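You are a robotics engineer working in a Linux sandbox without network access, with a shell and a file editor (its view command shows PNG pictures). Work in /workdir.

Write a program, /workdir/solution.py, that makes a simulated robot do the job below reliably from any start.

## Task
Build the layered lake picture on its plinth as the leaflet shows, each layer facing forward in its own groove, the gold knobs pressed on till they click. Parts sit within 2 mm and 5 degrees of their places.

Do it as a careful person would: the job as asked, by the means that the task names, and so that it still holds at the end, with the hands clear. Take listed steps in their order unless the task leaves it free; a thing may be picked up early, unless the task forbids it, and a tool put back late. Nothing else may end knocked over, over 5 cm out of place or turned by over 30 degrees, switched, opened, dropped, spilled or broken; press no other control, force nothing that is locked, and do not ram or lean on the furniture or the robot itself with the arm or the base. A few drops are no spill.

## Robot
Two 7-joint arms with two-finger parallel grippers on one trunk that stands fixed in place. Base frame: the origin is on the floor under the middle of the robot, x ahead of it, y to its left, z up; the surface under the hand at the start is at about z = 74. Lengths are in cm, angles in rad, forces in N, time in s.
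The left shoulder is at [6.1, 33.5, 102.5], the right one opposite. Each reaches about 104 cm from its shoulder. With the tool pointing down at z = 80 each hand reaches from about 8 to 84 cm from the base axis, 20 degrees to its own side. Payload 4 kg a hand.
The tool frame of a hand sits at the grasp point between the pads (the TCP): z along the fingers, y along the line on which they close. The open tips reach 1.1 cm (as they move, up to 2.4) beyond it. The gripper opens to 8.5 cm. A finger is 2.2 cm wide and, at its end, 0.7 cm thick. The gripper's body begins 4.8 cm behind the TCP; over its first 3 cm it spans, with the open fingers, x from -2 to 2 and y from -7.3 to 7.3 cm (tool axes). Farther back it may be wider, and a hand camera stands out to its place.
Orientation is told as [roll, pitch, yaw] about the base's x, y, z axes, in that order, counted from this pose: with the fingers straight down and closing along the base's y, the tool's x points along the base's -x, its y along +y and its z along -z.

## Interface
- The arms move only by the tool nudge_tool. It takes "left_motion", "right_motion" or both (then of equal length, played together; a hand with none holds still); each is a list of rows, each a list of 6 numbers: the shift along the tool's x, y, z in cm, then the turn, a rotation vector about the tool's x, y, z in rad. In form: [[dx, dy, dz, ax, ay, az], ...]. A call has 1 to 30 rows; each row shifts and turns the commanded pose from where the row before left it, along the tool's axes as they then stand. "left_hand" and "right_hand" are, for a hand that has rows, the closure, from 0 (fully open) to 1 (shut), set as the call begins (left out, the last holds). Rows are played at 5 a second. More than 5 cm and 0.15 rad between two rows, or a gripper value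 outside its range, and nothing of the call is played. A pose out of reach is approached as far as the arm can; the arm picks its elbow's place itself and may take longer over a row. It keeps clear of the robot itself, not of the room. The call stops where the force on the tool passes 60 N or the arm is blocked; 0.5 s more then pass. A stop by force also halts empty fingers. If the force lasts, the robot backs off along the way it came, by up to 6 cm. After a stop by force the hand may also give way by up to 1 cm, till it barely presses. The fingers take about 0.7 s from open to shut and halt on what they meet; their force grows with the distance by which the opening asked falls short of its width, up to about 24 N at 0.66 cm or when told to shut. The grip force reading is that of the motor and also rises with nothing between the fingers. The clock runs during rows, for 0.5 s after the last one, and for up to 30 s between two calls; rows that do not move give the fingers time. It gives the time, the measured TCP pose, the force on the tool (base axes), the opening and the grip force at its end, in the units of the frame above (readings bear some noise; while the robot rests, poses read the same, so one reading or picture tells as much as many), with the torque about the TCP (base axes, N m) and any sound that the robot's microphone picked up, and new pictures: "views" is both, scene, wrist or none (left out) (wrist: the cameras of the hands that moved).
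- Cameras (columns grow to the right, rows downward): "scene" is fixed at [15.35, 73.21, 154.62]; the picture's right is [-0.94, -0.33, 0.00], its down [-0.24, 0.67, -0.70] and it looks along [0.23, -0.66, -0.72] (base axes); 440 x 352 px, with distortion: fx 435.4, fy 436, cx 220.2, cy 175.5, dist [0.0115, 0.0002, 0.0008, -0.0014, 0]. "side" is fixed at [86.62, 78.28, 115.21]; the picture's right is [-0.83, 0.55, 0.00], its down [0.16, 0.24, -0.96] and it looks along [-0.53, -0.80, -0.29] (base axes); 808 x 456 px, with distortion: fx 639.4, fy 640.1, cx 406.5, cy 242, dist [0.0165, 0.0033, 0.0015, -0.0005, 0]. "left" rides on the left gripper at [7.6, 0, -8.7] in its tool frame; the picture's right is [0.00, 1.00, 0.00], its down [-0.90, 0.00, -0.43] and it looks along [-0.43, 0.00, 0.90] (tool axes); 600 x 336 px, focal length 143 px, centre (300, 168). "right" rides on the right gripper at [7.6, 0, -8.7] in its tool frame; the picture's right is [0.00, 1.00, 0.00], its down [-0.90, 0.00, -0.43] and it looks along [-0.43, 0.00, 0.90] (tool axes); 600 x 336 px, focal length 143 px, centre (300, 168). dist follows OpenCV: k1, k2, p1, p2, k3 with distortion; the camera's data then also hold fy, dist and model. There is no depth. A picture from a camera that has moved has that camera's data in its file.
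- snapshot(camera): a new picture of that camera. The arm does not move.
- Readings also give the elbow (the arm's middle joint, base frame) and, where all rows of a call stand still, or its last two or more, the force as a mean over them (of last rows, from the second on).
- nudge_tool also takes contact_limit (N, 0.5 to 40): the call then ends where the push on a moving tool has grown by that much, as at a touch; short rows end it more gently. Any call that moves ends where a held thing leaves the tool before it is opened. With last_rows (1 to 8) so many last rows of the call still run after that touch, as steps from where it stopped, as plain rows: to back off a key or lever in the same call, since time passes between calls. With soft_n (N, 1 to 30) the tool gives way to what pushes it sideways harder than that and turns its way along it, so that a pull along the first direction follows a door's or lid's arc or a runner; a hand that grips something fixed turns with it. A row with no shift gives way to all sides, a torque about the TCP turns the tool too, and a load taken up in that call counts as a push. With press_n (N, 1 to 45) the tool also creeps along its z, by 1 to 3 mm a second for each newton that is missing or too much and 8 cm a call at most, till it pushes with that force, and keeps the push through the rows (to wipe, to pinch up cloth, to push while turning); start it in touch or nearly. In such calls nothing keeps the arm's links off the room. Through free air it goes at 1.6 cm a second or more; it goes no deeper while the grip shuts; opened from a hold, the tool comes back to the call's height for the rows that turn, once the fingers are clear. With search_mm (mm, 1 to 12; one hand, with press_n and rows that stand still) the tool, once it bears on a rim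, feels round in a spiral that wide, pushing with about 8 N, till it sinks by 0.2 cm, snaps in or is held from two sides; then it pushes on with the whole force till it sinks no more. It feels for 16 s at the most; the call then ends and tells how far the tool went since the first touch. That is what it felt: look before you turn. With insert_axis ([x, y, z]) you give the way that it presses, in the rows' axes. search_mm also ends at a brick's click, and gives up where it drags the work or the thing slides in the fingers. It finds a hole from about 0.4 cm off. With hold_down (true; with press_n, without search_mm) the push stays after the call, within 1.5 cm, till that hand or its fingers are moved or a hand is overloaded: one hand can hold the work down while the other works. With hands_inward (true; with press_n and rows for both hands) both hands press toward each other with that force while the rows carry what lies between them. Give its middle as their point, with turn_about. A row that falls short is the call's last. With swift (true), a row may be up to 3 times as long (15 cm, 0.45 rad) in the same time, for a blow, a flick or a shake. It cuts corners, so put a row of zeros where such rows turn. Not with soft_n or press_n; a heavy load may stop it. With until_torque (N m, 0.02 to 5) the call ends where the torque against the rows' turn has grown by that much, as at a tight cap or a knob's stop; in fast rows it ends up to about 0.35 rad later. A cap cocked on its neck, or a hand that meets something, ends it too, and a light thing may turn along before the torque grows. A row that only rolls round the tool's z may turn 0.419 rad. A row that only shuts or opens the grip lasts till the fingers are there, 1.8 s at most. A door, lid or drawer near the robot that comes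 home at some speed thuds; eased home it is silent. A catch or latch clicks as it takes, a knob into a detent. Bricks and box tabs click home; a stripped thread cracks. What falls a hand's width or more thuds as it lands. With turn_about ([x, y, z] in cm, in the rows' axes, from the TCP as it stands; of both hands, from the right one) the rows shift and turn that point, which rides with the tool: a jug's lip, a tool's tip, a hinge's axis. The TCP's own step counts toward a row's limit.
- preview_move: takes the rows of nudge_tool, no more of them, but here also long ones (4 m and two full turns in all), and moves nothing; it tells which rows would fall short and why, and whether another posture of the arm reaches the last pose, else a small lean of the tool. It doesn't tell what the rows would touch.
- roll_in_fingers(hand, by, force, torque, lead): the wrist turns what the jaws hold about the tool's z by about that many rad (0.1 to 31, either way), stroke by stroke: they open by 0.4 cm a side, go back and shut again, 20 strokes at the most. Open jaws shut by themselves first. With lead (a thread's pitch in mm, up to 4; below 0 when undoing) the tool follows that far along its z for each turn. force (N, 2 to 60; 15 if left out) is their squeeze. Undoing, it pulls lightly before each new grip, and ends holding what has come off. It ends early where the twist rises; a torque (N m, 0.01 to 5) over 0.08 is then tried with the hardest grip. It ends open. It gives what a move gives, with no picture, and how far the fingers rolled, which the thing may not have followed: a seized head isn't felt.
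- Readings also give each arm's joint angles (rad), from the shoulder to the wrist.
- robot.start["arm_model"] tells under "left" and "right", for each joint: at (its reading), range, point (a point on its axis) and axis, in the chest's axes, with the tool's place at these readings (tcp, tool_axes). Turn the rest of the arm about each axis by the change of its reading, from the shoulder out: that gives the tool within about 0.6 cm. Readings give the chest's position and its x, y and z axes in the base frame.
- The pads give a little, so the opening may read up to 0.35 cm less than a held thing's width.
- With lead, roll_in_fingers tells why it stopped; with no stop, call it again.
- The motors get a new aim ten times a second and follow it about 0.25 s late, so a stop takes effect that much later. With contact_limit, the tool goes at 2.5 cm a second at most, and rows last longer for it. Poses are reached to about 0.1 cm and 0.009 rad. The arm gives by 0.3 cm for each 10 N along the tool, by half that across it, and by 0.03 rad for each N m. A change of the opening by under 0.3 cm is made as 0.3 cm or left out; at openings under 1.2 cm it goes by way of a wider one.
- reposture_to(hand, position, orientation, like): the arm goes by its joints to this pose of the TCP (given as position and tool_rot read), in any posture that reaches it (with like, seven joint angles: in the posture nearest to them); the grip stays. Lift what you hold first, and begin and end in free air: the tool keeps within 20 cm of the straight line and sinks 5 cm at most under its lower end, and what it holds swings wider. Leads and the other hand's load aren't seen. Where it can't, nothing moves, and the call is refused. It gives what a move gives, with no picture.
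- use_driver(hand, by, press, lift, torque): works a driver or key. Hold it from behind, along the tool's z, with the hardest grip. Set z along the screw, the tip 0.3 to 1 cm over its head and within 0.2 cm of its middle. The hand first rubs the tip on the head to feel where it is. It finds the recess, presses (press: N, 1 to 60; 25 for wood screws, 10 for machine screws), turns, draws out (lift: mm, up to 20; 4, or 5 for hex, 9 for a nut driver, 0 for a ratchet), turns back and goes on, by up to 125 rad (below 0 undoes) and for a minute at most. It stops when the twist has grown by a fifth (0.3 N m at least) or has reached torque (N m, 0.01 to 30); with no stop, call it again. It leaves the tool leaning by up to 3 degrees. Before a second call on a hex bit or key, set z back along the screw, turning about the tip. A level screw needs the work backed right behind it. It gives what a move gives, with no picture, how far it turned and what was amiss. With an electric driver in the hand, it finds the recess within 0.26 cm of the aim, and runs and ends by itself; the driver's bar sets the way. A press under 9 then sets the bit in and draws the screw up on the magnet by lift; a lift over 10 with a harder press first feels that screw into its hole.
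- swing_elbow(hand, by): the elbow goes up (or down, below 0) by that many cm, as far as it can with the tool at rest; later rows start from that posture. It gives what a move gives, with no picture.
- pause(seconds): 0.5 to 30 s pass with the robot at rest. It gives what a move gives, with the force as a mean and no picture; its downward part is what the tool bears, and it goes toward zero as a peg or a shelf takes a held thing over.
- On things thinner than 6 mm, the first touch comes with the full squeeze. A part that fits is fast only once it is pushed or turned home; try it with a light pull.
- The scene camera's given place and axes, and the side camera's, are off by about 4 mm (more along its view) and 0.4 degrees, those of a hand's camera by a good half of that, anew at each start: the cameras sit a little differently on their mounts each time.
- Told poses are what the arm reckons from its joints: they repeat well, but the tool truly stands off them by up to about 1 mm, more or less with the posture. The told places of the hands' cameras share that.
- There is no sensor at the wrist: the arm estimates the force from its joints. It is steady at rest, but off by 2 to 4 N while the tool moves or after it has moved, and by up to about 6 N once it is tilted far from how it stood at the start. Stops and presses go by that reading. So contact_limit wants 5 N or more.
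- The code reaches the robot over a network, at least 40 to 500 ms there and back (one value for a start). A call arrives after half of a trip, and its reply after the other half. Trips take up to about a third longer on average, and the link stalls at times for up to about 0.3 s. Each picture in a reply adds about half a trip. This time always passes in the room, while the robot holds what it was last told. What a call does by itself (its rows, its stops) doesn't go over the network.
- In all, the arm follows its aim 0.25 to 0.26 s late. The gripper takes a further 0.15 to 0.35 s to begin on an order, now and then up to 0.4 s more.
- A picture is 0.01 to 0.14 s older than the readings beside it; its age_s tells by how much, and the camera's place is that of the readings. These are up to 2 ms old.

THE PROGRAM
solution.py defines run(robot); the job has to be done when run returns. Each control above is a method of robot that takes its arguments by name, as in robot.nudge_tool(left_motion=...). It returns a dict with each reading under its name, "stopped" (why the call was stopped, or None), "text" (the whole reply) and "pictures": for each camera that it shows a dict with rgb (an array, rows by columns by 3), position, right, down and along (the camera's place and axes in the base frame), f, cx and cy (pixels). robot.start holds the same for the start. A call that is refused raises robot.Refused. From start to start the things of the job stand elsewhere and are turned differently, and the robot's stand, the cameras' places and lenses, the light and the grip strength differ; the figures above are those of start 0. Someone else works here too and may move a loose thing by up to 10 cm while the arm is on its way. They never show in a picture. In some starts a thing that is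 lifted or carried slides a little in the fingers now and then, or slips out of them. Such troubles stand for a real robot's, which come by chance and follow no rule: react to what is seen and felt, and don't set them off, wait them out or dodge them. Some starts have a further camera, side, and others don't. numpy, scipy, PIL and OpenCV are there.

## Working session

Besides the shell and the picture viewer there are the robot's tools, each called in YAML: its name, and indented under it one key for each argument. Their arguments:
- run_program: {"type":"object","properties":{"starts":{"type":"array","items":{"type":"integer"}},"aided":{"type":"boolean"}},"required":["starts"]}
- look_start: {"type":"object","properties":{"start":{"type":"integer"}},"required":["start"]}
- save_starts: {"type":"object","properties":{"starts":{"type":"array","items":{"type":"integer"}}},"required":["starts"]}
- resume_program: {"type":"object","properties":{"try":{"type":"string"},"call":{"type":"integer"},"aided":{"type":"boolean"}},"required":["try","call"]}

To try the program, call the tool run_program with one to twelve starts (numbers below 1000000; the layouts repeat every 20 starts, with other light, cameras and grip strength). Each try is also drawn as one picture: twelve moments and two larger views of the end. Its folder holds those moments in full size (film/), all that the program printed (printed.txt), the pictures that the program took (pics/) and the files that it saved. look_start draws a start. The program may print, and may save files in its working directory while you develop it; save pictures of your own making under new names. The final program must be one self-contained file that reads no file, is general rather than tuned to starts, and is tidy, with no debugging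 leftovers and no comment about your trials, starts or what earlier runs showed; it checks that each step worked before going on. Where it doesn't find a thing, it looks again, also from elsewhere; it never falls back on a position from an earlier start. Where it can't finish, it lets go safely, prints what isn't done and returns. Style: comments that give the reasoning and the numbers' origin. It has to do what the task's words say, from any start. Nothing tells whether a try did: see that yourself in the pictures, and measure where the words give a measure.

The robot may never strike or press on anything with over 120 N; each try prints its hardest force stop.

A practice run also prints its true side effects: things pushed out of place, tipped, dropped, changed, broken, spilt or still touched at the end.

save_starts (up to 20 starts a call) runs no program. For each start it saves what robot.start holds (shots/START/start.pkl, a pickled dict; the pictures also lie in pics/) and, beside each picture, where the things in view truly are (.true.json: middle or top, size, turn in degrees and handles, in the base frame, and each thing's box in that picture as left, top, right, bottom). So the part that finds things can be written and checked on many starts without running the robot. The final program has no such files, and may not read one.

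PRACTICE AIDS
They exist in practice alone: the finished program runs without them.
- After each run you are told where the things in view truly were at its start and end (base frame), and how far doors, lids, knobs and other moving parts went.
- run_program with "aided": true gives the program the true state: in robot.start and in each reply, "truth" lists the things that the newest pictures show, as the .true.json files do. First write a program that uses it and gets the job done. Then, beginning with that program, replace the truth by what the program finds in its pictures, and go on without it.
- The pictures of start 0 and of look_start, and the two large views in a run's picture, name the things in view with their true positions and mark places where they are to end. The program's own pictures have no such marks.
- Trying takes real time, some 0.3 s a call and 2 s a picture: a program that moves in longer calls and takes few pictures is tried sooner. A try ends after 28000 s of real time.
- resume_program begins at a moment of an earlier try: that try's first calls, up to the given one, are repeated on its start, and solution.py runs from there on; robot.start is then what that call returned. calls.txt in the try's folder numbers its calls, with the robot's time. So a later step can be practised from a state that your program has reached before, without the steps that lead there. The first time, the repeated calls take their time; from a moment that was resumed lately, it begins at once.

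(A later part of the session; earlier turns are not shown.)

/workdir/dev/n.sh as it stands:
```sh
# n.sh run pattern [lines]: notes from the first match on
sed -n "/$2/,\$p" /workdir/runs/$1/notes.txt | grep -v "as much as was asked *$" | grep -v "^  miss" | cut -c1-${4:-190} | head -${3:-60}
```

run_program:
  starts: [200,201,203,204,205,207,208,209,211,212,214,216]
  aided: true

```text
start 200: the program ran to its end; ended at 755 s after 514 calls; force stops 0; side effects: none; picture: runs/021_start200/film.png
truly, at the start (base frame, cm): picture plinth middle [31.8, 3.7, 75.2], turned 86.0 degrees; grooved frame side middle [46.5, -16.2, 81.5], turned -90.0 degrees; grooved frame side middle [46.5, -23.2, 81.5], turned -90.0 degrees; window mount middle [30.6, 27.7, 79.6], turned -91.0 degrees; reeds layer middle [38.2, 27.5, 79.6], turned -91.0 degrees; boat layer middle [45.8, 27.3, 79.6], turned -91.0 degrees; lake layer middle [26.8, 27.8, 79.6], turned -91.0 degrees; pines layer middle [49.6, 27.2, 79.6], turned -91.0 degrees; mountain layer middle [34.4, 27.6, 79.6], turned -91.0 degrees; sky layer middle [42.0, 27.4, 79.6], turned -91.0 degrees; open top plate middle [39.0, -31.3, 75.9], turned 0.0 degrees; pegged paper rose middle [27.6, -26.4, 76.1], turned -43.0 degrees; pegged paper rose middle [32.4, -9.2, 75.3], turned 166.0 degrees; gold knob middle [38.6, -25.0, 75.8], turned -116.0 degrees; gold knob middle [32.4, -25.3, 75.8], turned 178.0 degrees; picture layer board middle [38.2, 27.5, 75.0], turned -91.0 degrees
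truly, at the end (base frame, cm): picture plinth middle [31.7, 3.5, 75.2], turned 86.0 degrees; grooved frame side middle [30.8, 10.2, 81.5], turned -94.0 degrees; grooved frame side middle [46.3, -20.0, 77.1], turned 172.0 degrees; window mount middle [32.7, 3.5, 81.2], turned 86.0 degrees; reeds layer middle [37.8, 27.5, 79.6], turned -91.0 degrees; boat layer middle [43.1, 27.4, 76.1], turned -91.0 degrees; lake layer middle [30.3, 3.5, 81.2], turned 86.0 degrees; pines layer middle [29.5, 3.7, 81.2], turned 86.0 degrees; mountain layer middle [28.7, 3.5, 81.2], turned 86.0 degrees; sky layer middle [27.9, 3.7, 81.2], turned 86.0 degrees; open top plate middle [30.3, 3.5, 86.5], turned 86.0 degrees; pegged paper rose middle [27.6, -26.4, 76.1], turned -43.0 degrees; pegged paper rose middle [35.6, 7.1, 76.4], turned -125.0 degrees; gold knob middle [29.9, -3.4, 87.7], turned -67.0 degrees; gold knob middle [30.9, 10.5, 87.9], turned -133.0 degrees; picture frame board middle [39.0, -23.5, 75.2], turned -90.0 degrees
!! set_side the side's tenon doesn't go into its slot
!! set_side the side isn't where it was
!! set_side the side isn't where it was
!! set_side the side isn't where it was
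!! set_side the side isn't where it was
GAVE UP the side isn't where it was
LOST set_layer ('boat',) [ 45.7  27.3 101.1] 250
!! set_layer the reeds layer isn't where it was
!! set_layer the layers aren't to be seen in their rack
!! set_layer the reeds layer isn't where it was
!! set_layer the layers aren't to be seen in their rack
!! set_layer the reeds layer isn't where it was
GAVE UP the reeds layer isn't where it was
!! set_layer the layers aren't to be seen in their rack
GAVE UP the knob doesn't click
!! set_rose no loose pink rose is to be seen
!! set_rose the left hand fell short of its aim
!! set_rose the left hand fell short of its aim
!! set_rose the left hand fell short of its aim
!! set_rose the left hand fell short of its aim
!! set_rose the left hand fell short of its aim
!! set_rose the left hand fell short of its aim
!! set_rose the left hand fell short of its aim
!! set_rose the left hand fell short of its aim
GAVE UP the left hand fell short of its aim
The lake picture is built.

start 201: the program ran to its end; ended at 3074 s after 1506 calls; force stops 0; side effects: none; picture: runs/021_start201/film.png
truly, at the start (base frame, cm): picture plinth middle [55.5, 1.6, 75.2], turned 80.0 degrees; grooved frame side middle [61.5, -16.3, 81.5], turned -90.0 degrees; grooved frame side middle [61.5, -23.3, 81.5], turned -90.0 degrees; window mount middle [45.2, 28.3, 79.6], turned -92.0 degrees; reeds layer middle [52.8, 28.1, 79.6], turned -92.0 degrees; boat layer middle [60.4, 27.9, 79.6], turned -92.0 degrees; lake layer middle [41.4, 28.4, 79.6], turned -92.0 degrees; pines layer middle [64.2, 27.8, 79.6], turned -92.0 degrees; mountain layer middle [49.0, 28.2, 79.6], turned -92.0 degrees; sky layer middle [56.6, 28.0, 79.6], turned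 -92.0 degrees; open top plate middle [54.0, -31.3, 75.9], turned 0.0 degrees; pegged paper rose middle [46.0, -15.5, 76.1], turned -56.0 degrees; pegged paper rose middle [40.1, -28.7, 76.1], turned -170.0 degrees; gold knob middle [52.9, -11.4, 75.8], turned -52.0 degrees; gold knob middle [40.9, -20.1, 75.8], turned 16.0 degrees; picture layer board middle [52.8, 28.1, 75.0], turned -92.0 degrees
truly, at the end (base frame, cm): picture plinth middle [58.4, -1.6, 75.2], turned 68.0 degrees; grooved frame side middle [59.6, 5.1, 81.5], turned -112.0 degrees; grooved frame side middle [54.5, -7.3, 81.5], turned 68.0 degrees; window mount middle [59.3, -1.9, 81.2], turned 67.0 degrees; reeds layer middle [45.6, 13.0, 79.6], turned -84.0 degrees; boat layer middle [53.4, 19.4, 76.1], turned -33.0 degrees; lake layer middle [57.1, -1.0, 81.2], turned 68.0 degrees; pines layer middle [56.3, -0.7, 81.2], turned 68.0 degrees; mountain layer middle [55.6, -0.4, 81.2], turned 68.0 degrees; sky layer middle [54.9, -0.1, 81.2], turned 68.0 degrees; open top plate middle [57.0, -1.1, 86.5], turned 67.0 degrees; pegged paper rose middle [44.9, -55.4, 74.8], turned -156.0 degrees; pegged paper rose middle [38.6, -60.2, 74.8], turned 140.0 degrees; gold knob middle [54.4, -7.5, 87.9], turned -43.0 degrees; gold knob middle [59.7, 5.4, 87.9], turned 20.0 degrees; cardboard base middle [55.2, -43.9, 74.5], turned 92.0 degrees
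LOST set_layer ('boat',) [ 60.5  28.1 100.1] 142
!! set_layer the reeds layer isn't where it was
!! set_layer the layers aren't to be seen in their rack
!! set_layer the reeds layer isn't where it was
!! set_layer the layers aren't to be seen in their rack
!! set_layer the reeds layer isn't where it was
GAVE UP the reeds layer isn't where it was
!! set_layer the layers aren't to be seen in their rack
!! set_rose the green rose can't be gripped as it lies
!! set_rose out of the left hand's reach
!! set_rose the right arm refused a move: it found no way there; nothing moved
!! set_rose the green rose can't be gripped as it lies
!! set_rose out of the left hand's reach
!! set_rose the green rose can't be gripped as it lies
!! set_rose out of the left hand's reach
!! set_rose the green rose can't be gripped as it lies
!! set_rose out of the left hand's reach
GAVE UP out of the left hand's reach
!! set_rose the pink rose can't be gripped as it lies
!! set_rose out of the left hand's reach
!! set_rose the pink rose can't be gripped as it lies
!! set_rose the pink rose has to be looked for again
!! set_rose the pink rose can't be gripped as it lies
!! set_rose out of the left hand's reach
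!! set_rose the pink rose can't be gripped as it lies
!! set_rose out of the left hand's reach
!! set_rose the pink rose can't be gripped as it lies
GAVE UP the pink rose can't be gripped as it lies
The lake picture is built.

start 203: the program ran to its end; ended at 564 s after 322 calls; force stops 0; side effects: none; picture: runs/021_start203/film.png
truly, at the start (base frame, cm): picture plinth middle [38.5, 2.4, 75.2], turned 67.0 degrees; grooved frame side middle [51.5, -16.2, 81.5], turned -90.0 degrees; grooved frame side middle [51.5, -23.2, 81.5], turned -90.0 degrees; window mount middle [36.4, 28.5, 79.6], turned -90.0 degrees; reeds layer middle [44.0, 28.5, 79.6], turned -90.0 degrees; boat layer middle [51.6, 28.5, 79.6], turned -90.0 degrees; lake layer middle [32.6, 28.5, 79.6], turned -90.0 degrees; pines layer middle [55.4, 28.5, 79.6], turned -90.0 degrees; mountain layer middle [40.2, 28.5, 79.6], turned -90.0 degrees; sky layer middle [47.8, 28.5, 79.6], turned -90.0 degrees; open top plate middle [44.0, -31.3, 75.9], turned 0.0 degrees; pegged paper rose middle [46.6, -11.4, 76.1], turned 76.0 degrees; pegged paper rose middle [41.2, -11.3, 76.1], turned -106.0 degrees; gold knob middle [30.7, -28.7, 75.8], turned -105.0 degrees; gold knob middle [41.4, -18.4, 75.8], turned 70.0 degrees; picture frame board middle [44.0, -23.5, 75.2], turned -90.0 degrees
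truly, at the end (base frame, cm): picture plinth middle [38.1, 2.6, 75.2], turned 72.0 degrees; grooved frame side middle [38.9, 9.4, 81.5], turned -108.0 degrees; grooved frame side middle [34.7, -3.3, 81.5], turned 72.0 degrees; window mount middle [39.1, 2.4, 81.2], turned 72.0 degrees; reeds layer middle [38.3, 2.6, 81.2], turned 72.0 degrees; boat layer middle [37.5, 2.9, 81.2], turned 72.0 degrees; lake layer middle [36.8, 3.1, 81.2], turned 72.0 degrees; pines layer middle [36.0, 3.4, 81.2], turned 72.0 degrees; mountain layer middle [35.3, 3.7, 81.2], turned 72.0 degrees; sky layer middle [34.6, 3.9, 81.2], turned 72.0 degrees; open top plate middle [36.7, 3.1, 86.5], turned 72.0 degrees; pegged paper rose middle [40.3, -2.3, 76.4], turned 149.0 degrees; pegged paper rose middle [42.8, 5.2, 76.4], turned -12.0 degrees; gold knob middle [39.0, 9.7, 87.9], turned -54.0 degrees; gold knob middle [34.6, -3.5, 87.9], turned 101.0 degrees; cardboard base middle [46.1, -43.8, 74.5], turned 94.0 degrees
The lake picture is built.

start 204: the program ran to its end; ended at 668 s after 408 calls; force stops 0; side effects: none; picture: runs/021_start204/film.png
truly, at the start (base frame, cm): picture plinth middle [42.7, -3.1, 75.2], turned 119.0 degrees; grooved frame side middle [46.5, -22.0, 81.5], turned -91.0 degrees; grooved frame side middle [46.4, -29.0, 81.5], turned -91.0 degrees; window mount middle [31.4, 23.5, 79.6], turned -90.0 degrees; reeds layer middle [39.0, 23.5, 79.6], turned -90.0 degrees; boat layer middle [46.6, 23.5, 79.6], turned -90.0 degrees; lake layer middle [27.6, 23.5, 79.6], turned -90.0 degrees; pines layer middle [50.4, 23.5, 79.6], turned -90.0 degrees; mountain layer middle [35.2, 23.5, 79.6], turned -90.0 degrees; sky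 layer middle [42.8, 23.5, 79.6], turned -90.0 degrees; open top plate middle [38.8, -36.9, 75.9], turned -1.0 degrees; pegged paper rose middle [30.1, -19.9, 76.4], turned -35.0 degrees; pegged paper rose middle [40.1, -23.4, 76.1], turned 178.0 degrees; gold knob middle [26.5, -30.8, 75.8], turned 90.0 degrees; gold knob middle [29.0, -10.7, 75.0], turned 160.0 degrees; lake picture leaflet middle [67.5, -10.8, 87.3], turned -82.0 degrees
truly, at the end (base frame, cm): picture plinth middle [42.6, -3.2, 75.2], turned 120.0 degrees; grooved frame side middle [38.1, 2.0, 81.5], turned -61.0 degrees; grooved frame side middle [44.7, -9.7, 81.5], turned 119.0 degrees; window mount middle [43.5, -2.7, 81.2], turned 120.0 degrees; reeds layer middle [42.8, -3.1, 81.2], turned 120.0 degrees; boat layer middle [42.1, -3.5, 81.2], turned 120.0 degrees; lake layer middle [41.4, -3.9, 81.2], turned 120.0 degrees; pines layer middle [40.7, -4.3, 81.2], turned 120.0 degrees; mountain layer middle [40.0, -4.7, 81.2], turned 120.0 degrees; sky layer middle [39.3, -5.1, 81.2], turned 120.0 degrees; open top plate middle [41.4, -3.8, 86.5], turned 120.0 degrees; pegged paper rose middle [47.7, -4.9, 76.4], turned 114.0 degrees; pegged paper rose middle [43.7, 2.0, 76.4], turned -54.0 degrees; gold knob middle [38.0, 2.2, 87.9], turned 115.0 degrees; gold knob middle [44.8, -9.9, 87.9], turned 160.0 degrees; cardboard base middle [38.5, -49.3, 74.5], turned 91.0 degrees
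!! set_knob no loose gold knob is to be seen
!! set_rose out of the right hand's reach
The lake picture is built.

start 205: the program ran to its end; ended at 847 s after 468 calls; force stops 0; side effects: none; picture: runs/021_start205/film.png
truly, at the start (base frame, cm): picture plinth middle [31.9, 0.8, 75.2], turned 104.0 degrees; grooved frame side middle [46.5, -16.2, 81.5], turned -90.0 degrees; grooved frame side middle [46.5, -23.2, 81.5], turned -90.0 degrees; window mount middle [30.7, 28.2, 79.6], turned -93.0 degrees; reeds layer middle [38.3, 27.7, 79.6], turned -93.0 degrees; boat layer middle [45.9, 27.3, 79.6], turned -93.0 degrees; lake layer middle [26.9, 28.4, 79.6], turned -93.0 degrees; pines layer middle [49.7, 27.1, 79.6], turned -93.0 degrees; mountain layer middle [34.5, 27.9, 79.6], turned -93.0 degrees; sky layer middle [42.1, 27.5, 79.6], turned -93.0 degrees; open top plate middle [39.0, -31.3, 75.9], turned 0.0 degrees; pegged paper rose middle [27.3, -31.0, 76.1], turned 117.0 degrees; pegged paper rose middle [31.4, -19.3, 76.1], turned -130.0 degrees; gold knob middle [40.3, -20.5, 75.8], turned -80.0 degrees; gold knob middle [49.0, -6.2, 75.0], turned 83.0 degrees; picture frame board middle [39.0, -23.5, 75.2], turned -90.0 degrees
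truly, at the end (base frame, cm): picture plinth middle [32.5, 0.8, 75.2], turned 107.0 degrees; grooved frame side middle [29.2, 6.8, 81.5], turned -73.0 degrees; grooved frame side middle [33.1, -6.1, 81.5], turned 107.0 degrees; window mount middle [33.5, 1.0, 81.2], turned 107.0 degrees; reeds layer middle [32.7, 0.8, 81.2], turned 107.0 degrees; boat layer middle [32.0, 0.6, 81.2], turned 107.0 degrees; lake layer middle [31.2, 0.3, 81.2], turned 107.0 degrees; pines layer middle [30.4, 0.1, 81.2], turned 107.0 degrees; mountain layer middle [29.3, -0.3, 81.2], turned 103.0 degrees; sky layer middle [22.5, -1.7, 74.1], turned 107.0 degrees; open top plate middle [39.6, -32.6, 75.9], turned 2.0 degrees; pegged paper rose middle [37.1, -2.0, 76.4], turned 127.0 degrees; pegged paper rose middle [34.8, 5.6, 76.4], turned -68.0 degrees; gold knob middle [33.2, -6.3, 87.9], turned -52.0 degrees; gold knob middle [29.1, 7.0, 87.9], turned 110.0 degrees; cardboard base middle [41.4, -43.9, 74.5], turned 90.0 degrees
!! set_plate the top plate didn't go down over the pins
!! set_plate the top plate didn't go down over the pins
!! set_plate the top plate didn't go down over the pins
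!! set_plate the top plate didn't go down over the pins
!! set_plate the top plate didn't go down over the pins
GAVE UP the top plate didn't go down over the pins
!! set_rose no loose pink rose is to be seen
The lake picture is built.

start 207: the program ran to its end; ended at 537 s after 326 calls; force stops 0; side effects: none; picture: runs/021_start207/film.png
truly, at the start (base frame, cm): picture plinth middle [42.9, -12.7, 75.2], turned 57.0 degrees; grooved frame side middle [51.9, -31.2, 81.5], turned -89.0 degrees; grooved frame side middle [52.0, -38.2, 81.5], turned -89.0 degrees; window mount middle [36.4, 13.5, 79.6], turned -90.0 degrees; reeds layer middle [44.0, 13.5, 79.6], turned -90.0 degrees; boat layer middle [51.6, 13.5, 79.6], turned -90.0 degrees; lake layer middle [32.6, 13.5, 79.6], turned -90.0 degrees; pines layer middle [55.4, 13.5, 79.6], turned -90.0 degrees; mountain layer middle [40.2, 13.5, 79.6], turned -90.0 degrees; sky layer middle [47.8, 13.5, 79.6], turned -90.0 degrees; open top plate middle [44.7, -46.4, 75.9], turned 1.0 degrees; pegged paper rose middle [35.3, -36.0, 76.1], turned -10.0 degrees; pegged paper rose middle [59.0, -21.7, 75.3], turned 18.0 degrees; gold knob middle [32.7, -44.8, 75.8], turned 143.0 degrees; gold knob middle [45.6, -26.6, 75.8], turned 178.0 degrees; picture layer board middle [44.0, 13.5, 75.0], turned -90.0 degrees
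truly, at the end (base frame, cm): picture plinth middle [42.9, -12.7, 75.2], turned 57.0 degrees; grooved frame side middle [45.4, -6.3, 81.5], turned -123.0 degrees; grooved frame side middle [38.1, -17.6, 81.5], turned 57.0 degrees; window mount middle [43.8, -13.2, 81.2], turned 57.0 degrees; reeds layer middle [43.1, -12.8, 81.2], turned 57.0 degrees; boat layer middle [42.5, -12.4, 81.2], turned 57.0 degrees; lake layer middle [41.8, -11.9, 81.2], turned 57.0 degrees; pines layer middle [41.1, -11.5, 81.2], turned 57.0 degrees; mountain layer middle [40.5, -11.0, 81.2], turned 57.0 degrees; sky layer middle [39.8, -10.6, 81.2], turned 57.0 degrees; open top plate middle [41.8, -11.9, 86.5], turned 57.0 degrees; pegged paper rose middle [43.8, -18.0, 76.4], turned 67.0 degrees; pegged paper rose middle [48.1, -11.3, 76.4], turned 152.0 degrees; gold knob middle [45.6, -6.1, 87.9], turned -161.0 degrees; gold knob middle [38.0, -17.8, 87.9], turned -167.0 degrees; cardboard base middle [43.5, -59.4, 74.5], turned 93.0 degrees
The lake picture is built.

start 208: the program ran to its end; ended at 603 s after 368 calls; force stops 0; side effects: none; picture: runs/021_start208/film.png
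truly, at the start (base frame, cm): picture plinth middle [52.0, -2.4, 75.2], turned -83.0 degrees; grooved frame side middle [56.5, -21.3, 81.5], turned -90.0 degrees; grooved frame side middle [56.5, -28.3, 81.5], turned -90.0 degrees; window mount middle [39.2, 23.5, 79.6], turned -88.0 degrees; reeds layer middle [46.8, 23.8, 79.6], turned -88.0 degrees; boat layer middle [54.4, 24.0, 79.6], turned -88.0 degrees; lake layer middle [35.4, 23.4, 79.6], turned -88.0 degrees; pines layer middle [58.2, 24.1, 79.6], turned -88.0 degrees; mountain layer middle [43.0, 23.6, 79.6], turned -88.0 degrees; sky layer middle [50.6, 23.9, 79.6], turned -88.0 degrees; open top plate middle [49.0, -36.3, 75.9], turned 0.0 degrees; pegged paper rose middle [47.8, -25.7, 76.1], turned 95.0 degrees; pegged paper rose middle [34.1, -21.6, 75.3], turned -17.0 degrees; gold knob middle [38.0, -10.4, 75.0], turned 126.0 degrees; gold knob middle [36.0, -35.5, 75.8], turned 106.0 degrees; picture frame board middle [49.0, -28.5, 75.2], turned -90.0 degrees
truly, at the end (base frame, cm): picture plinth middle [52.1, -2.4, 75.2], turned -83.0 degrees; grooved frame side middle [52.7, 4.4, 81.5], turned -83.0 degrees; grooved frame side middle [54.3, -8.9, 81.5], turned 97.0 degrees; window mount middle [51.1, -2.5, 81.2], turned -83.0 degrees; reeds layer middle [51.9, -2.4, 81.2], turned -83.0 degrees; boat layer middle [52.7, -2.3, 81.2], turned -83.0 degrees; lake layer middle [53.5, -2.2, 81.2], turned -83.0 degrees; pines layer middle [54.3, -2.2, 81.2], turned -83.0 degrees; mountain layer middle [55.1, -2.1, 81.2], turned -83.0 degrees; sky layer middle [55.9, -1.9, 81.2], turned -83.0 degrees; open top plate middle [53.5, -2.3, 86.5], turned 97.0 degrees; pegged paper rose middle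 [48.0, 1.1, 76.4], turned 151.0 degrees; pegged paper rose middle [49.0, -6.9, 76.4], turned 44.0 degrees; gold knob middle [52.6, 4.6, 87.9], turned 122.0 degrees; gold knob middle [54.4, -9.2, 87.9], turned 144.0 degrees; cardboard base middle [46.1, -48.2, 74.5], turned 88.0 degrees
!! set_rose the part slipped out of the right hand
The lake picture is built.

start 209: the program ran to its end; ended at 685 s after 351 calls; force stops 0; side effects: none; picture: runs/021_start209/film.png
truly, at the start (base frame, cm): picture plinth middle [36.1, -9.3, 75.2], turned 95.0 degrees; grooved frame side middle [51.5, -26.3, 81.5], turned -90.0 degrees; grooved frame side middle [51.5, -33.3, 81.5], turned -90.0 degrees; window mount middle [37.3, 17.3, 79.6], turned -97.0 degrees; reeds layer middle [44.9, 16.3, 79.6], turned -97.0 degrees; boat layer middle [52.4, 15.4, 79.6], turned -97.0 degrees; lake layer middle [33.5, 17.7, 79.6], turned -97.0 degrees; pines layer middle [56.2, 14.9, 79.6], turned -97.0 degrees; mountain layer middle [41.1, 16.8, 79.6], turned -97.0 degrees; sky layer middle [48.6, 15.9, 79.6], turned -97.0 degrees; open top plate middle [44.0, -41.3, 75.9], turned 0.0 degrees; pegged paper rose middle [29.7, -36.4, 75.3], turned 45.0 degrees; pegged paper rose middle [31.0, -24.0, 76.1], turned -117.0 degrees; gold knob middle [37.5, -21.5, 75.8], turned 27.0 degrees; gold knob middle [44.5, -30.4, 75.8], turned 97.0 degrees; picture layer board middle [44.9, 16.3, 75.0], turned -97.0 degrees
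truly, at the end (base frame, cm): picture plinth middle [36.0, -9.3, 75.2], turned 95.0 degrees; grooved frame side middle [34.0, -2.7, 81.5], turned -85.0 degrees; grooved frame side middle [35.2, -16.1, 81.5], turned 95.0 degrees; window mount middle [37.0, -9.2, 81.2], turned 95.0 degrees; reeds layer middle [36.2, -9.3, 81.2], turned 95.0 degrees; boat layer middle [35.4, -9.4, 81.2], turned 95.0 degrees; lake layer middle [34.6, -9.5, 81.2], turned 95.0 degrees; pines layer middle [33.8, -9.5, 81.2], turned 95.0 degrees; mountain layer middle [33.0, -9.6, 81.2], turned 95.0 degrees; sky layer middle [32.2, -9.7, 81.2], turned 95.0 degrees; open top plate middle [34.6, -9.5, 86.5], turned 95.0 degrees; pegged paper rose middle [39.9, -13.0, 76.4], turned 124.0 degrees; pegged paper rose middle [39.2, -5.1, 76.4], turned -80.0 degrees; gold knob middle [35.2, -16.4, 87.9], turned 92.0 degrees; gold knob middle [34.0, -2.5, 87.9], turned 86.0 degrees; cardboard base middle [41.1, -53.6, 74.5], turned 90.0 degrees
The lake picture is built.

start 211: the program ran to its end; ended at 738 s after 449 calls; force stops 0; side effects: sb mount is still touched; sb rail is still touched; picture: runs/021_start211/film.png
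truly, at the start (base frame, cm): picture plinth middle [37.0, -11.4, 75.2], turned 6.0 degrees; grooved frame side middle [46.7, -32.1, 81.5], turned -92.0 degrees; grooved frame side middle [46.5, -39.0, 81.5], turned -92.0 degrees; window mount middle [30.3, 12.7, 79.6], turned -99.0 degrees; reeds layer middle [37.9, 11.5, 79.6], turned -99.0 degrees; boat layer middle [45.4, 10.4, 79.6], turned -99.0 degrees; lake layer middle [26.6, 13.3, 79.6], turned -99.0 degrees; pines layer middle [49.1, 9.8, 79.6], turned -99.0 degrees; mountain layer middle [34.1, 12.1, 79.6], turned -99.0 degrees; sky layer middle [41.6, 11.0, 79.6], turned -99.0 degrees; open top plate middle [38.7, -46.8, 75.9], turned -2.0 degrees; pegged paper rose middle [33.3, -40.0, 76.1], turned 63.0 degrees; pegged paper rose middle [26.9, -43.5, 76.1], turned -1.0 degrees; gold knob middle [39.9, -24.2, 75.0], turned -47.0 degrees; gold knob middle [26.1, -32.2, 75.8], turned 148.0 degrees; picture frame board middle [39.0, -39.0, 75.2], turned -92.0 degrees
truly, at the end (base frame, cm): picture plinth middle [37.6, -11.8, 75.2], turned 7.0 degrees; grooved frame side middle [44.1, -9.7, 81.5], turned -174.0 degrees; grooved frame side middle [30.8, -11.2, 81.5], turned 7.0 degrees; window mount middle [23.2, -24.6, 74.6], turned 136.0 degrees; reeds layer middle [37.6, -12.1, 81.2], turned 7.0 degrees; boat layer middle [37.5, -11.3, 81.2], turned 7.0 degrees; lake layer middle [37.4, -10.5, 81.2], turned 7.0 degrees; pines layer middle [37.3, -9.7, 81.2], turned 7.0 degrees; mountain layer middle [37.2, -8.9, 81.2], turned 7.0 degrees; sky layer middle [37.1, -8.1, 81.2], turned 7.0 degrees; open top plate middle [19.1, -12.1, 74.6], turned -64.0 degrees; pegged paper rose middle [34.0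, -15.8, 76.4], turned 93.0 degrees; pegged paper rose middle [42.0, -14.9, 76.4], turned 14.0 degrees; gold knob middle [30.5, -11.3, 87.9], turned -21.0 degrees; gold knob middle [44.4, -9.6, 87.9], turned 121.0 degrees; cardboard base middle [39.0, -59.0, 74.5], turned 90.0 degrees
!! set_layer the window layer sticks in its grooves
!! set_layer the window layer isn't where it was
!! set_layer the window layer isn't where it was
!! set_layer the window layer isn't where it was
!! set_layer the window layer isn't where it was
GAVE UP the window layer isn't where it was
LOST set_plate () [ 37.7 -10.1  88.5] 239
!! set_plate the part slipped out of the right hand
!! set_plate the top plate isn't to be seen
!! set_plate the top plate isn't to be seen
!! set_plate the top plate isn't to be seen
!! set_plate the top plate isn't to be seen
GAVE UP the top plate isn't to be seen
The lake picture is built.

start 212: the program ran to its end; ended at 612 s after 332 calls; force stops 0; side effects: none; picture: runs/021_start212/film.png
truly, at the start (base frame, cm): picture plinth middle [45.9, 1.4, 75.2], turned 180.0 degrees; grooved frame side middle [51.5, -16.3, 81.5], turned -90.0 degrees; grooved frame side middle [51.5, -23.3, 81.5], turned -90.0 degrees; window mount middle [37.5, 27.1, 79.6], turned -81.0 degrees; reeds layer middle [45.0, 28.2, 79.6], turned -81.0 degrees; boat layer middle [52.5, 29.3, 79.6], turned -81.0 degrees; lake layer middle [33.7, 26.5, 79.6], turned -81.0 degrees; pines layer middle [56.3, 29.9, 79.6], turned -81.0 degrees; mountain layer middle [41.2, 27.6, 79.6], turned -81.0 degrees; sky layer middle [48.8, 28.8, 79.6], turned -81.0 degrees; open top plate middle [44.0, -31.3, 75.9], turned 0.0 degrees; pegged paper rose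 middle [29.3, -21.7, 75.3], turned -107.0 degrees; pegged paper rose middle [32.2, -28.1, 76.1], turned 135.0 degrees; gold knob middle [33.9, -21.3, 75.8], turned -101.0 degrees; gold knob middle [48.5, -8.6, 75.0], turned -104.0 degrees; picture layer board middle [45.0, 28.2, 75.0], turned -81.0 degrees
truly, at the end (base frame, cm): picture plinth middle [45.9, 1.3, 75.2], turned -180.0 degrees; grooved frame side middle [52.6, 0.0, 81.5], turned -179.0 degrees; grooved frame side middle [39.2, -0.1, 81.5], turned 1.0 degrees; window mount middle [45.9, 2.3, 81.2], turned -180.0 degrees; reeds layer middle [45.9, 1.5, 81.2], turned -180.0 degrees; boat layer middle [45.9, 0.7, 81.2], turned -180.0 degrees; lake layer middle [45.9, -0.1, 81.2], turned -180.0 degrees; pines layer middle [46.0, -0.9, 81.2], turned -180.0 degrees; mountain layer middle [46.0, -1.7, 81.2], turned -180.0 degrees; sky layer middle [46.0, -2.5, 81.2], turned -180.0 degrees; open top plate middle [45.9, -0.1, 86.5], turned 0.0 degrees; pegged paper rose middle [49.8, 4.9, 76.4], turned -105.0 degrees; pegged paper rose middle [41.8, 4.9, 76.4], turned 119.0 degrees; gold knob middle [39.0, -0.1, 87.9], turned -79.0 degrees; gold knob middle [52.9, 0.0, 87.9], turned -83.0 degrees; cardboard base middle [43.4, -43.9, 74.5], turned 91.0 degrees
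The lake picture is built.

start 214: the program ran to its end; ended at 872 s after 505 calls; force stops 5, the hardest at 66 N; side effects: none; picture: runs/021_start214/film.png
truly, at the start (base frame, cm): picture plinth middle [50.0, 1.7, 75.2], turned 177.0 degrees; grooved frame side middle [61.5, -16.3, 81.5], turned -90.0 degrees; grooved frame side middle [61.5, -23.3, 81.5], turned -90.0 degrees; window mount middle [46.4, 27.2, 79.6], turned -82.0 degrees; reeds layer middle [53.9, 28.3, 79.6], turned -82.0 degrees; boat layer middle [61.5, 29.3, 79.6], turned -82.0 degrees; lake layer middle [42.6, 26.7, 79.6], turned -82.0 degrees; pines layer middle [65.2, 29.8, 79.6], turned -82.0 degrees; mountain layer middle [50.2, 27.8, 79.6], turned -82.0 degrees; sky layer middle [57.7, 28.8, 79.6], turned -82.0 degrees; open top plate middle [54.0, -31.3, 75.9], turned 0.0 degrees; pegged paper rose middle [52.9, -10.3, 75.3], turned 143.0 degrees; pegged paper rose middle [41.3, -27.0, 76.1], turned 56.0 degrees; gold knob middle [41.8, -10.1, 75.0], turned -159.0 degrees; gold knob middle [54.9, -21.0, 75.8], turned 40.0 degrees; picture layer board middle [53.9, 28.3, 75.0], turned -82.0 degrees
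truly, at the end (base frame, cm): picture plinth middle [50.0, 1.8, 75.2], turned 177.0 degrees; grooved frame side middle [43.2, 0.7, 81.5], turned -3.0 degrees; grooved frame side middle [56.6, 0.1, 81.5], turned 177.0 degrees; window mount middle [50.1, 2.8, 81.2], turned 177.0 degrees; reeds layer middle [50.1, 2.0, 81.2], turned 177.0 degrees; boat layer middle [50.0, 1.2, 81.2], turned 177.0 degrees; lake layer middle [50.0, 0.4, 81.2], turned 177.0 degrees; pines layer middle [49.9, -0.4, 81.2], turned 177.0 degrees; mountain layer middle [49.9, -1.2, 81.2], turned 177.0 degrees; sky layer middle [49.9, -2.0, 81.2], turned 177.0 degrees; open top plate middle [49.9, 0.4, 86.5], turned -3.0 degrees; pegged paper rose middle [39.3, -55.8, 74.8], turned 124.0 degrees; pegged paper rose middle [46.1, 5.6, 76.4], turned 91.0 degrees; gold knob middle [56.9, 0.0, 87.9], turned -141.0 degrees; gold knob middle [43.0, 0.7, 87.9], turned 77.0 degrees; cardboard base middle [51.4, -44.5, 74.5], turned 95.0 degrees
!! set_rose out of the right hand's reach
!! set_rose the right hand fell short of its aim
!! set_rose out of the left hand's reach
!! set_rose the right hand fell short of its aim
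!! set_rose out of the left hand's reach
!! set_rose the right hand fell short of its aim
!! set_rose out of the left hand's reach
!! set_rose the right hand fell short of its aim
!! set_rose out of the left hand's reach
!! set_rose the right hand fell short of its aim
GAVE UP the right hand fell short of its aim
The lake picture is built.

start 216: the program ran to its end; ended at 655 s after 387 calls; force stops 0; side effects: none; picture: runs/021_start216/film.png
truly, at the start (base frame, cm): picture plinth middle [43.0, -7.5, 75.2], turned -90.0 degrees; grooved frame side middle [49.5, -25.8, 81.5], turned -88.0 degrees; grooved frame side middle [49.7, -32.8, 81.5], turned -88.0 degrees; window mount middle [35.3, 16.4, 79.6], turned -86.0 degrees; reeds layer middle [42.8, 16.9, 79.6], turned -86.0 degrees; boat layer middle [50.4, 17.5, 79.6], turned -86.0 degrees; lake layer middle [31.5, 16.1, 79.6], turned -86.0 degrees; pines layer middle [54.2, 17.8, 79.6], turned -86.0 degrees; mountain layer middle [39.0, 16.7, 79.6], turned -86.0 degrees; sky layer middle [46.6, 17.2, 79.6], turned -86.0 degrees; open top plate middle [42.5, -41.1, 75.9], turned 2.0 degrees; pegged paper rose middle [33.1, -15.2, 75.3], turned 94.0 degrees; pegged paper rose middle [41.5, -34.2, 76.1], turned 115.0 degrees; gold knob middle [30.1, -36.8, 75.8], turned -86.0 degrees; gold knob middle [47.0, -19.1, 74.9], turned -6.0 degrees; picture layer board middle [42.8, 16.9, 75.0], turned -86.0 degrees
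truly, at the end (base frame, cm): picture plinth middle [42.9, -7.7, 75.2], turned -93.0 degrees; grooved frame side middle [44.6, -1.1, 81.5], turned -93.0 degrees; grooved frame side middle [43.9, -14.5, 81.5], turned 87.0 degrees; window mount middle [41.9, -7.7, 81.2], turned -93.0 degrees; reeds layer middle [42.7, -7.7, 81.2], turned -93.0 degrees; boat layer middle [43.5, -7.7, 81.2], turned -93.0 degrees; lake layer middle [44.3, -7.8, 81.2], turned -93.0 degrees; pines layer middle [45.1, -7.8, 81.2], turned -93.0 degrees; mountain layer middle [45.9, -7.9, 81.2], turned -93.0 degrees; sky layer middle [46.7, -7.9, 81.2], turned -93.0 degrees; open top plate middle [44.2, -7.8, 86.5], turned 86.0 degrees; pegged paper rose middle [39.5, -3.5, 76.4], turned 144.0 degrees; pegged paper rose middle [39.0, -11.5, 76.4], turned -178.0 degrees; gold knob middle [43.9, -14.7, 87.9], turned -62.0 degrees; gold knob middle [44.6, -0.8, 87.9], turned 47.0 degrees; cardboard base middle [44.0, -53.9, 74.5], turned 90.0 degrees
!! set_plate the top plate didn't go down over the pins
The lake picture is built.
```

```bash
cd /workdir; echo == 200; sh dev/n.sh 021_start200 "== set_side" 34 170; grep -c "  miss" runs/021_start200/notes.txt; grep "  miss" runs/021_start200/notes.txt | head -5;  echo == 205; sh dev/n.sh 021_start205 "== set_side" 48 170
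```

```text
== 200
== set_side () right 10 t18
   before swing [ 1.82 -0.07  1.29  1.88  0.07  1.28 -2.12]
   #13 t22 swing r {'hand': 'right', 'by': 30} [ 32.92 -18.76 104.5 ] F [ 0.3  0.1 -1.1] w 8.53 right hand out of reach, approached as far as the arm can: row 1 [ 1.82 -0
   #15 t27 repos r {'hand': 'right'} [ 44.92 -12.75 104.47] F [-0.1  0.1  0.4] w 8.53  [ 0.49  0.32  0.02  1.48 -0.01  1.35 -2.04]
  board [ 38.8 -23.4  74.8] 0.0 0.8097507357597351
  side [ 46.6 -23.1  76.4] 0.71 [0.06 0.43]
  side [ 46.6 -16.2  76.4] 0.70 [0.07 0.49]
side seen 6 [-0.17 -0.04 -0.01] [-0.11 -0.12  0.05] 61 75
  gripped 1.39 22 N
  ~true in hand 7 grooved frame side [-0.09 -0.12  4.07] tilt 0
  ~true in hand 8 grooved frame side [-0.02 -0.13  4.06] tilt 0
  plinth 8 [0.02 0.03 0.06] -0.19 [0.01 0.02] 117 123
  rim -0.00
  fed [0. 0. 0.] [0.04 0.02 0.13] 1.27 1.30
  side depth 1.41
  plinth 9 [ 0.01 -0.01  0.05] 0.14 [0.01 0.01] 182 193
== set_side () right 35 t60
  board [ 38.8 -23.4  74.8] 0.0 0.8460683822631836
  side [ 46.6 -23.1  76.4] 0.59 [0.03 0.45]
side seen 12 [-0.04 -0.04  0.  ] [ 0.03 -0.11 -0.62] 66 75
  gripped 1.39 22 N
  ~true in hand 13 grooved frame side [-0.06 -0.05  4.  ] tilt 0
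  ~true in hand 14 grooved frame side [-0.11  0.02  6.56] tilt 2
  plinth 14 [-0.08 -0.08  0.02] -0.12 [0.02 0.03] 66 78
  rim 1.22
!! set_side the side's tenon doesn't go into its slot 124 
  ~true in hand 15 grooved frame side [-0.09 -0.16  6.69] tilt 3
== set_side () right 130 t201
  board [ 38.8 -23.4  74.8] 0.0 0.8112919926643372
  side [ 45.1 -28.5  76.4] 0.78 [-0.39 -0.35]
side seen 18 [-0.12 -0.6  -0.  ] [ 0.01  0.06 -1.09] 23 80
!! set_side the side isn't where it was 136 
== set_side () right 138 t210
  board [ 38.8 -23.4  74.8] 0.0 0.8055237531661987
40
  miss [0. 0. 0.] [0.03 0.   2.57] 0.05
  miss [-0.13  0.    0.  ] [ 0.11 -0.06  2.6 ] 0.02
  miss [0.13 0.   0.  ] [-0.08  0.03  2.57] 0.05
  miss [-0.07  0.11  0.  ] [ 0.   -0.1   2.61] 0.01
  miss [-0.07 -0.11  0.  ] [0.04 0.07 2.59] 0.03
== 205
== set_side () right 9 t14
   before swing [ 1.49 -0.03  1.02  1.88  0.02  1.27 -2.05]
   #12 t18 swing r {'hand': 'right', 'by': 30} [ 33.13 -19.25 104.39] F [-0.9 -1.6  0.3] w 8.53 right hand out of reach, approached as far as the arm can: row 1 [ 1.49 -0
  board [ 39.4 -23.4  74.8] 0.0 0.8038443326950073
  side [ 46.9 -22.8  76.4] 0.51 [0.14 0.32]
  side [ 46.6 -16.2  76.4] 0.50 [0.04 0.44]
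   before swing [ 1.14  0.43  1.03  1.5  -0.37  1.42 -1.67]
   #15 t22 swing r {'hand': 'right', 'by': 30} [ 45.04 -13.18 104.45] F [-1.1 -0.8  1.4] w 8.53 right hand out of reach, approached as far as the arm can: row 1 [ 0.87  0
side seen 6 [-0.19  0.05 -0.01] [-0.08  0.12  0.33] 60 75
  gripped 1.39 39 N
  ~true in hand 7 grooved frame side [-0.18  0.09  4.1 ] tilt 0
  ~true in hand 8 grooved frame side [-0.16  0.11  4.11] tilt 0
  plinth 8 [-0.05  0.02 -0.04] 0.04 [0.01 0.01] 151 167
  rim -0.01
  fed [0. 0. 0.] [0.02 0.05 0.11] 1.28 1.30
  side depth 1.38
  plinth 9 [-0.02 -0.04 -0.1 ] -0.16 [0.01 0.01] 180 196
== set_side () right 33 t52
  board [ 39.1 -23.4  74.8] 0.0 0.8276543021202087
  side [ 46.6 -22.8  76.4] 0.48 [0.15 0.33]
side seen 12 [ 0.23  0.04 -0.  ] [-0.02  0.05  0.33] 63 75
  gripped 1.39 40 N
  ~true in hand 13 grooved frame side [-0.13 -0.01  4.14] tilt 0
  ~true in hand 14 grooved frame side [-0.42 -0.06  5.3 ] tilt 5
  plinth 14 [ 0.08  0.19 -0.04] 0.21 [0.02 0.03] 64 76
  rim 1.34
  fed [0. 0. 0.] [0.06 0.06 1.59] 1.15 1.30
  side depth 1.29
  plinth 15 [-0.04  0.02 -0.09] -0.13 [0.02 0.02] 97 134
cal left [ 0.01 -0.12  0.31] [ 0.01 -0.09 -0.05] [-0.14  0.02  0.  ] 438 545
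== set_layer ('sky',) left 64 t110
  board [38.2 27.6 74.8] 177.0 0.7175858616828918
rack [38.2 27.6 74.8] -93.0 0.43796899914741516 [4 2 6 0 5 3 1] [0.09 0.08 0.05 0.18 0.27 0.13 0.05]
sky 21 [-0.05  0.06 -0.08] [ 0.06 -0.   -0.28] [0.02 0.02] 40 40
  gripped 0.29 35 N
  ~true in hand 22 sky layer [0.16 0.05 4.43] tilt 0
  ~true in hand 23 sky layer [0.08 0.   4.42] tilt 0
  plinth 23 [-0.04 -0.07 -0.01] 0.25 [0.01 0.02] 116 135
  corner -0.05721838375131032
  plinth 24 [ 0.02 -0.27 -0.05] 1.45 [0.01 0.01] 131 169
== set_layer ('mountain',) left 85 t142
mountain 25 [ 0.01  0.04 -0.08] [ 0.07 -0.   -0.01] [0.02 0.02] 36 40
  gripped 0.29 35 N
  ~true in hand 26 mountain layer [0.05 0.08 4.51] tilt 0
  ~true in hand 27 mountain layer [-0.03 -0.01  4.5 ] tilt 0
  plinth 27 [-0.06 -0.   -0.04] 0.16 [0.01 0.02] 115 136
  corner 0.10139817854205375
  plinth 28 [-0.03 -0.43 -0.02] 1.76 [0.01 0.01] 137 150
```

```bash
cd /workdir; echo == 211; sh dev/n.sh 021_start211 "== set_layer ('reeds'" 22 170; echo == 216; sh dev/n.sh 021_start216 "== set_plate" 26 170; echo == 214;  sh dev/n.sh 021_start214 "== set_rose (<class '<run_path>.Pink" 26 200; for s in 200 201 203 204 205 207 208 209 211 212 214 216; do echo -n "$s: "; python3 - $s <<'E'
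import sys,re
out=[];last=None
for l in open(f'/workdir/runs/021_start{sys.argv[1]}/notes.txt'):
    if l.startswith('  gripped'): last=None
    m=re.match(r'  ~true in hand \d+ (.*) \[(.*)\] tilt (\d+)',l)
    if m:
        p=[float(x) for x in m.group(2).split()]
        if last and last[0]==m.group(1) and (abs(p[2]-last[1][2])>0.25 or abs(p[0]-last[1][0])>0.25): out.append('%s dx%.1f dz%.1f t%s'%(m.group(1)[:12],p[0]-last[1][0],p[2]-last[1][2],m.group(3)))
        last=(m.group(1),p)
print('; '.join(out)[:300])
E
done
```

```text
== 211
== set_layer ('reeds',) left 149 t254
reeds 41 [ 0.02  0.   -0.15] [0.   0.   0.02] [0.02 0.03] 38 38
  gripped 0.24 19 N
  ~true in hand 42 reeds layer [ 0.11 -0.08  4.49] tilt 0
  ~true in hand 43 reeds layer [0.19 0.03 4.45] tilt 0
  plinth 43 [ 0.09 -0.    0.  ] -0.35 [0.02 0.02] 90 116
  corner -0.059755684492544134
  plinth 44 [-0.06 -0.01 -0.  ] 0.13 [0.01 0.01] 124 137
== set_layer ('window',) left 166 t283
window 45 [ 0.04 -0.01 -0.15] [ 0.    0.   -0.02] [0.02 0.03] 38 38
  gripped 0.29 20 N
  ~true in hand 46 window mount [ 0.02 -0.1   4.42] tilt 0
  ~true in hand 47 window mount [ 0.14 -0.01  4.39] tilt 0
  plinth 47 [0.25 0.01 0.  ] -0.12 [0.02 0.03] 79 101
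  corner -0.08437970559052993
  blocked [0. 0. 0.] [-0.6  -0.31  5.84] [-0.07, 0.24, -0.06]
  blocked [0.13 0.   0.  ] [ 0.01 -0.    6.2 ] [0.11, 0.11, 0.01]
!! set_layer the window layer sticks in its grooves 193 
== set_layer ('window',) left 195 t329
window 49 [-0.    0.03 -0.  ] [-0.    0.    0.07] [0.6  0.17] 1 40
!! set_layer the window layer isn't where it was 197 
== set_layer ('window',) left 199 t335
== 216
== set_plate () right 184 t289
plate 50 [ 42.54 -41.15  76.32] [-0.16 -0.05  0.02] [-0.   -0.    1.79] 143 148
  gripped 5.60 22 N
  ~true in hand 51 open top plate [-0.03  0.01  1.  ] tilt 2
  ~true in hand 52 open top plate [ 0.03 -0.06  0.92] tilt 2
  plinth 52 [-0.03  0.17  0.06] -0.88 [0.02 0.05] 28 49
  held 52 [ 0.02 -0.06  0.07] [-0.3   0.03 -0.02] 77 78
  ~true in hand 53 open top plate [ 0.04 -0.04  0.99] tilt 2
  plate depth [ 0.01 -0.07  1.83]
  ~true in hand 54 open top plate [-0.   -0.03  0.93] tilt 2
  plate depth [0.31 0.08 1.83]
  ~true in hand 55 open top plate [ 0.05 -0.05  0.96] tilt 2
!! set_plate the top plate didn't go down over the pins 202 
  ~true in hand 56 open top plate [ 0.05 -0.05  0.96] tilt 2
== set_plate () right 209 t343
plate 58 [ 42.51 -41.34  76.3 ] [0.11 0.06 0.  ] [ 0.   -0.   -1.35] 140 148
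  gripped 5.60 23 N
  ~true in hand 59 open top plate [0.02 0.06 0.94] tilt 1
  ~true in hand 60 open top plate [-0.05 -0.06  0.98] tilt 1
  plinth 60 [-0.07 -0.01  0.04] 0.69 [0.02 0.02] 43 66
  held 60 [ 0.   -0.05  0.06] [-0.1   0.2  -0.08] 77 78
  ~true in hand 61 open top plate [ 0.04 -0.08  0.95] tilt 1
  plate depth [0.04 0.03 0.05]
  plate depth [ 0.04  0.03 -0.01]
  ~true in hand 62 open top plate [-0.01 -0.05  0.91] tilt 0
  plinth 63 [-0.03 -0.    0.08] 0.16 [0.01 0.01] 175 194
== 214
== set_rose (<class '<run_path>.PinkRose'>, -1) right 320 t553
  small pink rose 85 [ 53.02 -10.29  75.01] [0. 0. 1.] cost 1.15 lead 0.84
  way True [ 45.7  -24.18  75.12] lean 30 pick 30 put 32 False [-0.    0.    1.76]
  before grip [ 0.    0.04 -0.  ]
  gripped 2.30 13 N
  ~true in hand 87 pegged paper rose [-0.5  -0.12  2.44] tilt 1
  small pink rose 90 [ 45.9  -23.03  75.45] [0.05 0.88 0.47] cost 0.69 lead 1.29
  way True [ 51.4  -26.88  75.12] lean 60 pick 2 put 2 False [0.   0.   1.31]
  before grip [-0.    0.15 -0.09]
  gripped 2.24 18 N
  ~true in hand 92 pegged paper rose [-0.53 -0.1   1.75] tilt 62
  small pink rose 95 [ 51.49 -25.74  75.39] [0.   0.88 0.47] cost 0.62 lead 1.21
  way True [ 54.1  -32.58  75.12] lean 60 pick 2 put 2 False [0.   0.   1.31]
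  before grip [-0.02  0.13 -0.08]
  gripped 2.21 18 N
  ~true in hand 97 pegged paper rose [-0.63 -0.13  1.79] tilt 62
  small pink rose 100 [ 54.13 -31.47  75.35] [-0.05  0.88  0.47] cost 0.69 lead 1.20
  way True [ 38.51 -56.69  74.32] lean 60 pick 2 put 2 False [0.   0.   1.31]
  before grip [ 0.02  0.13 -0.08]
  gripped 2.27 18 N
  ~true in hand 102 pegged paper rose [-0.5  -0.16  1.73] tilt 62
!! set_rose the right hand fell short of its aim 406 
   #408 t713 nudge r {} [ 40.48 -63.76  83.03] F [-0.2  3.1 -4.4] w 7.01 stops so far: 1, the hardest at 66 N | stopped in row 3 (right hand): the force on the tool passed its limit at 66 N (the readi
== set_rose (<class '<run_path>.PinkRose'>, -1) left 409 t716
  not pink rose [ 40.11 -54.4   75.7 ] 0 False
   #415 t729 repos l {'hand': 'left'} [ 34.45  15.82 103.52] F [-0.1  0.3  0. ] w 0.0 stops so far: 1, the hardest at 66 N [ 0.46  0.09 -0.09  1.81  0.01  1.25 -0.55]
200: grooved fram dx-0.1 dz2.6 t2
201: 
203: 
204: 
205: grooved fram dx-0.3 dz1.2 t5
207: sky layer dx-0.3 dz0.0 t0; mountain lay dx0.4 dz-0.0 t0; pines layer dx-0.3 dz0.0 t0; lake layer dx-0.3 dz0.0 t0; boat layer dx0.4 dz-0.0 t0; reeds layer dx-0.3 dz0.0 t0; window mount dx0.3 dz0.0 t0
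208: 
209: grooved fram dx-0.1 dz1.8 t1; grooved fram dx-0.1 dz1.7 t1; mountain lay dx-0.1 dz0.6 t1; pines layer dx-0.2 dz0.6 t0; open top pla dx-0.2 dz0.4 t0; gold knob dx-0.1 dz-0.3 t2
211: 
212: pines layer dx-0.0 dz0.3 t1; window mount dx0.1 dz0.6 t0; gold knob dx0.0 dz-0.3 t3
214: 
216: grooved fram dx0.2 dz0.5 t1
```

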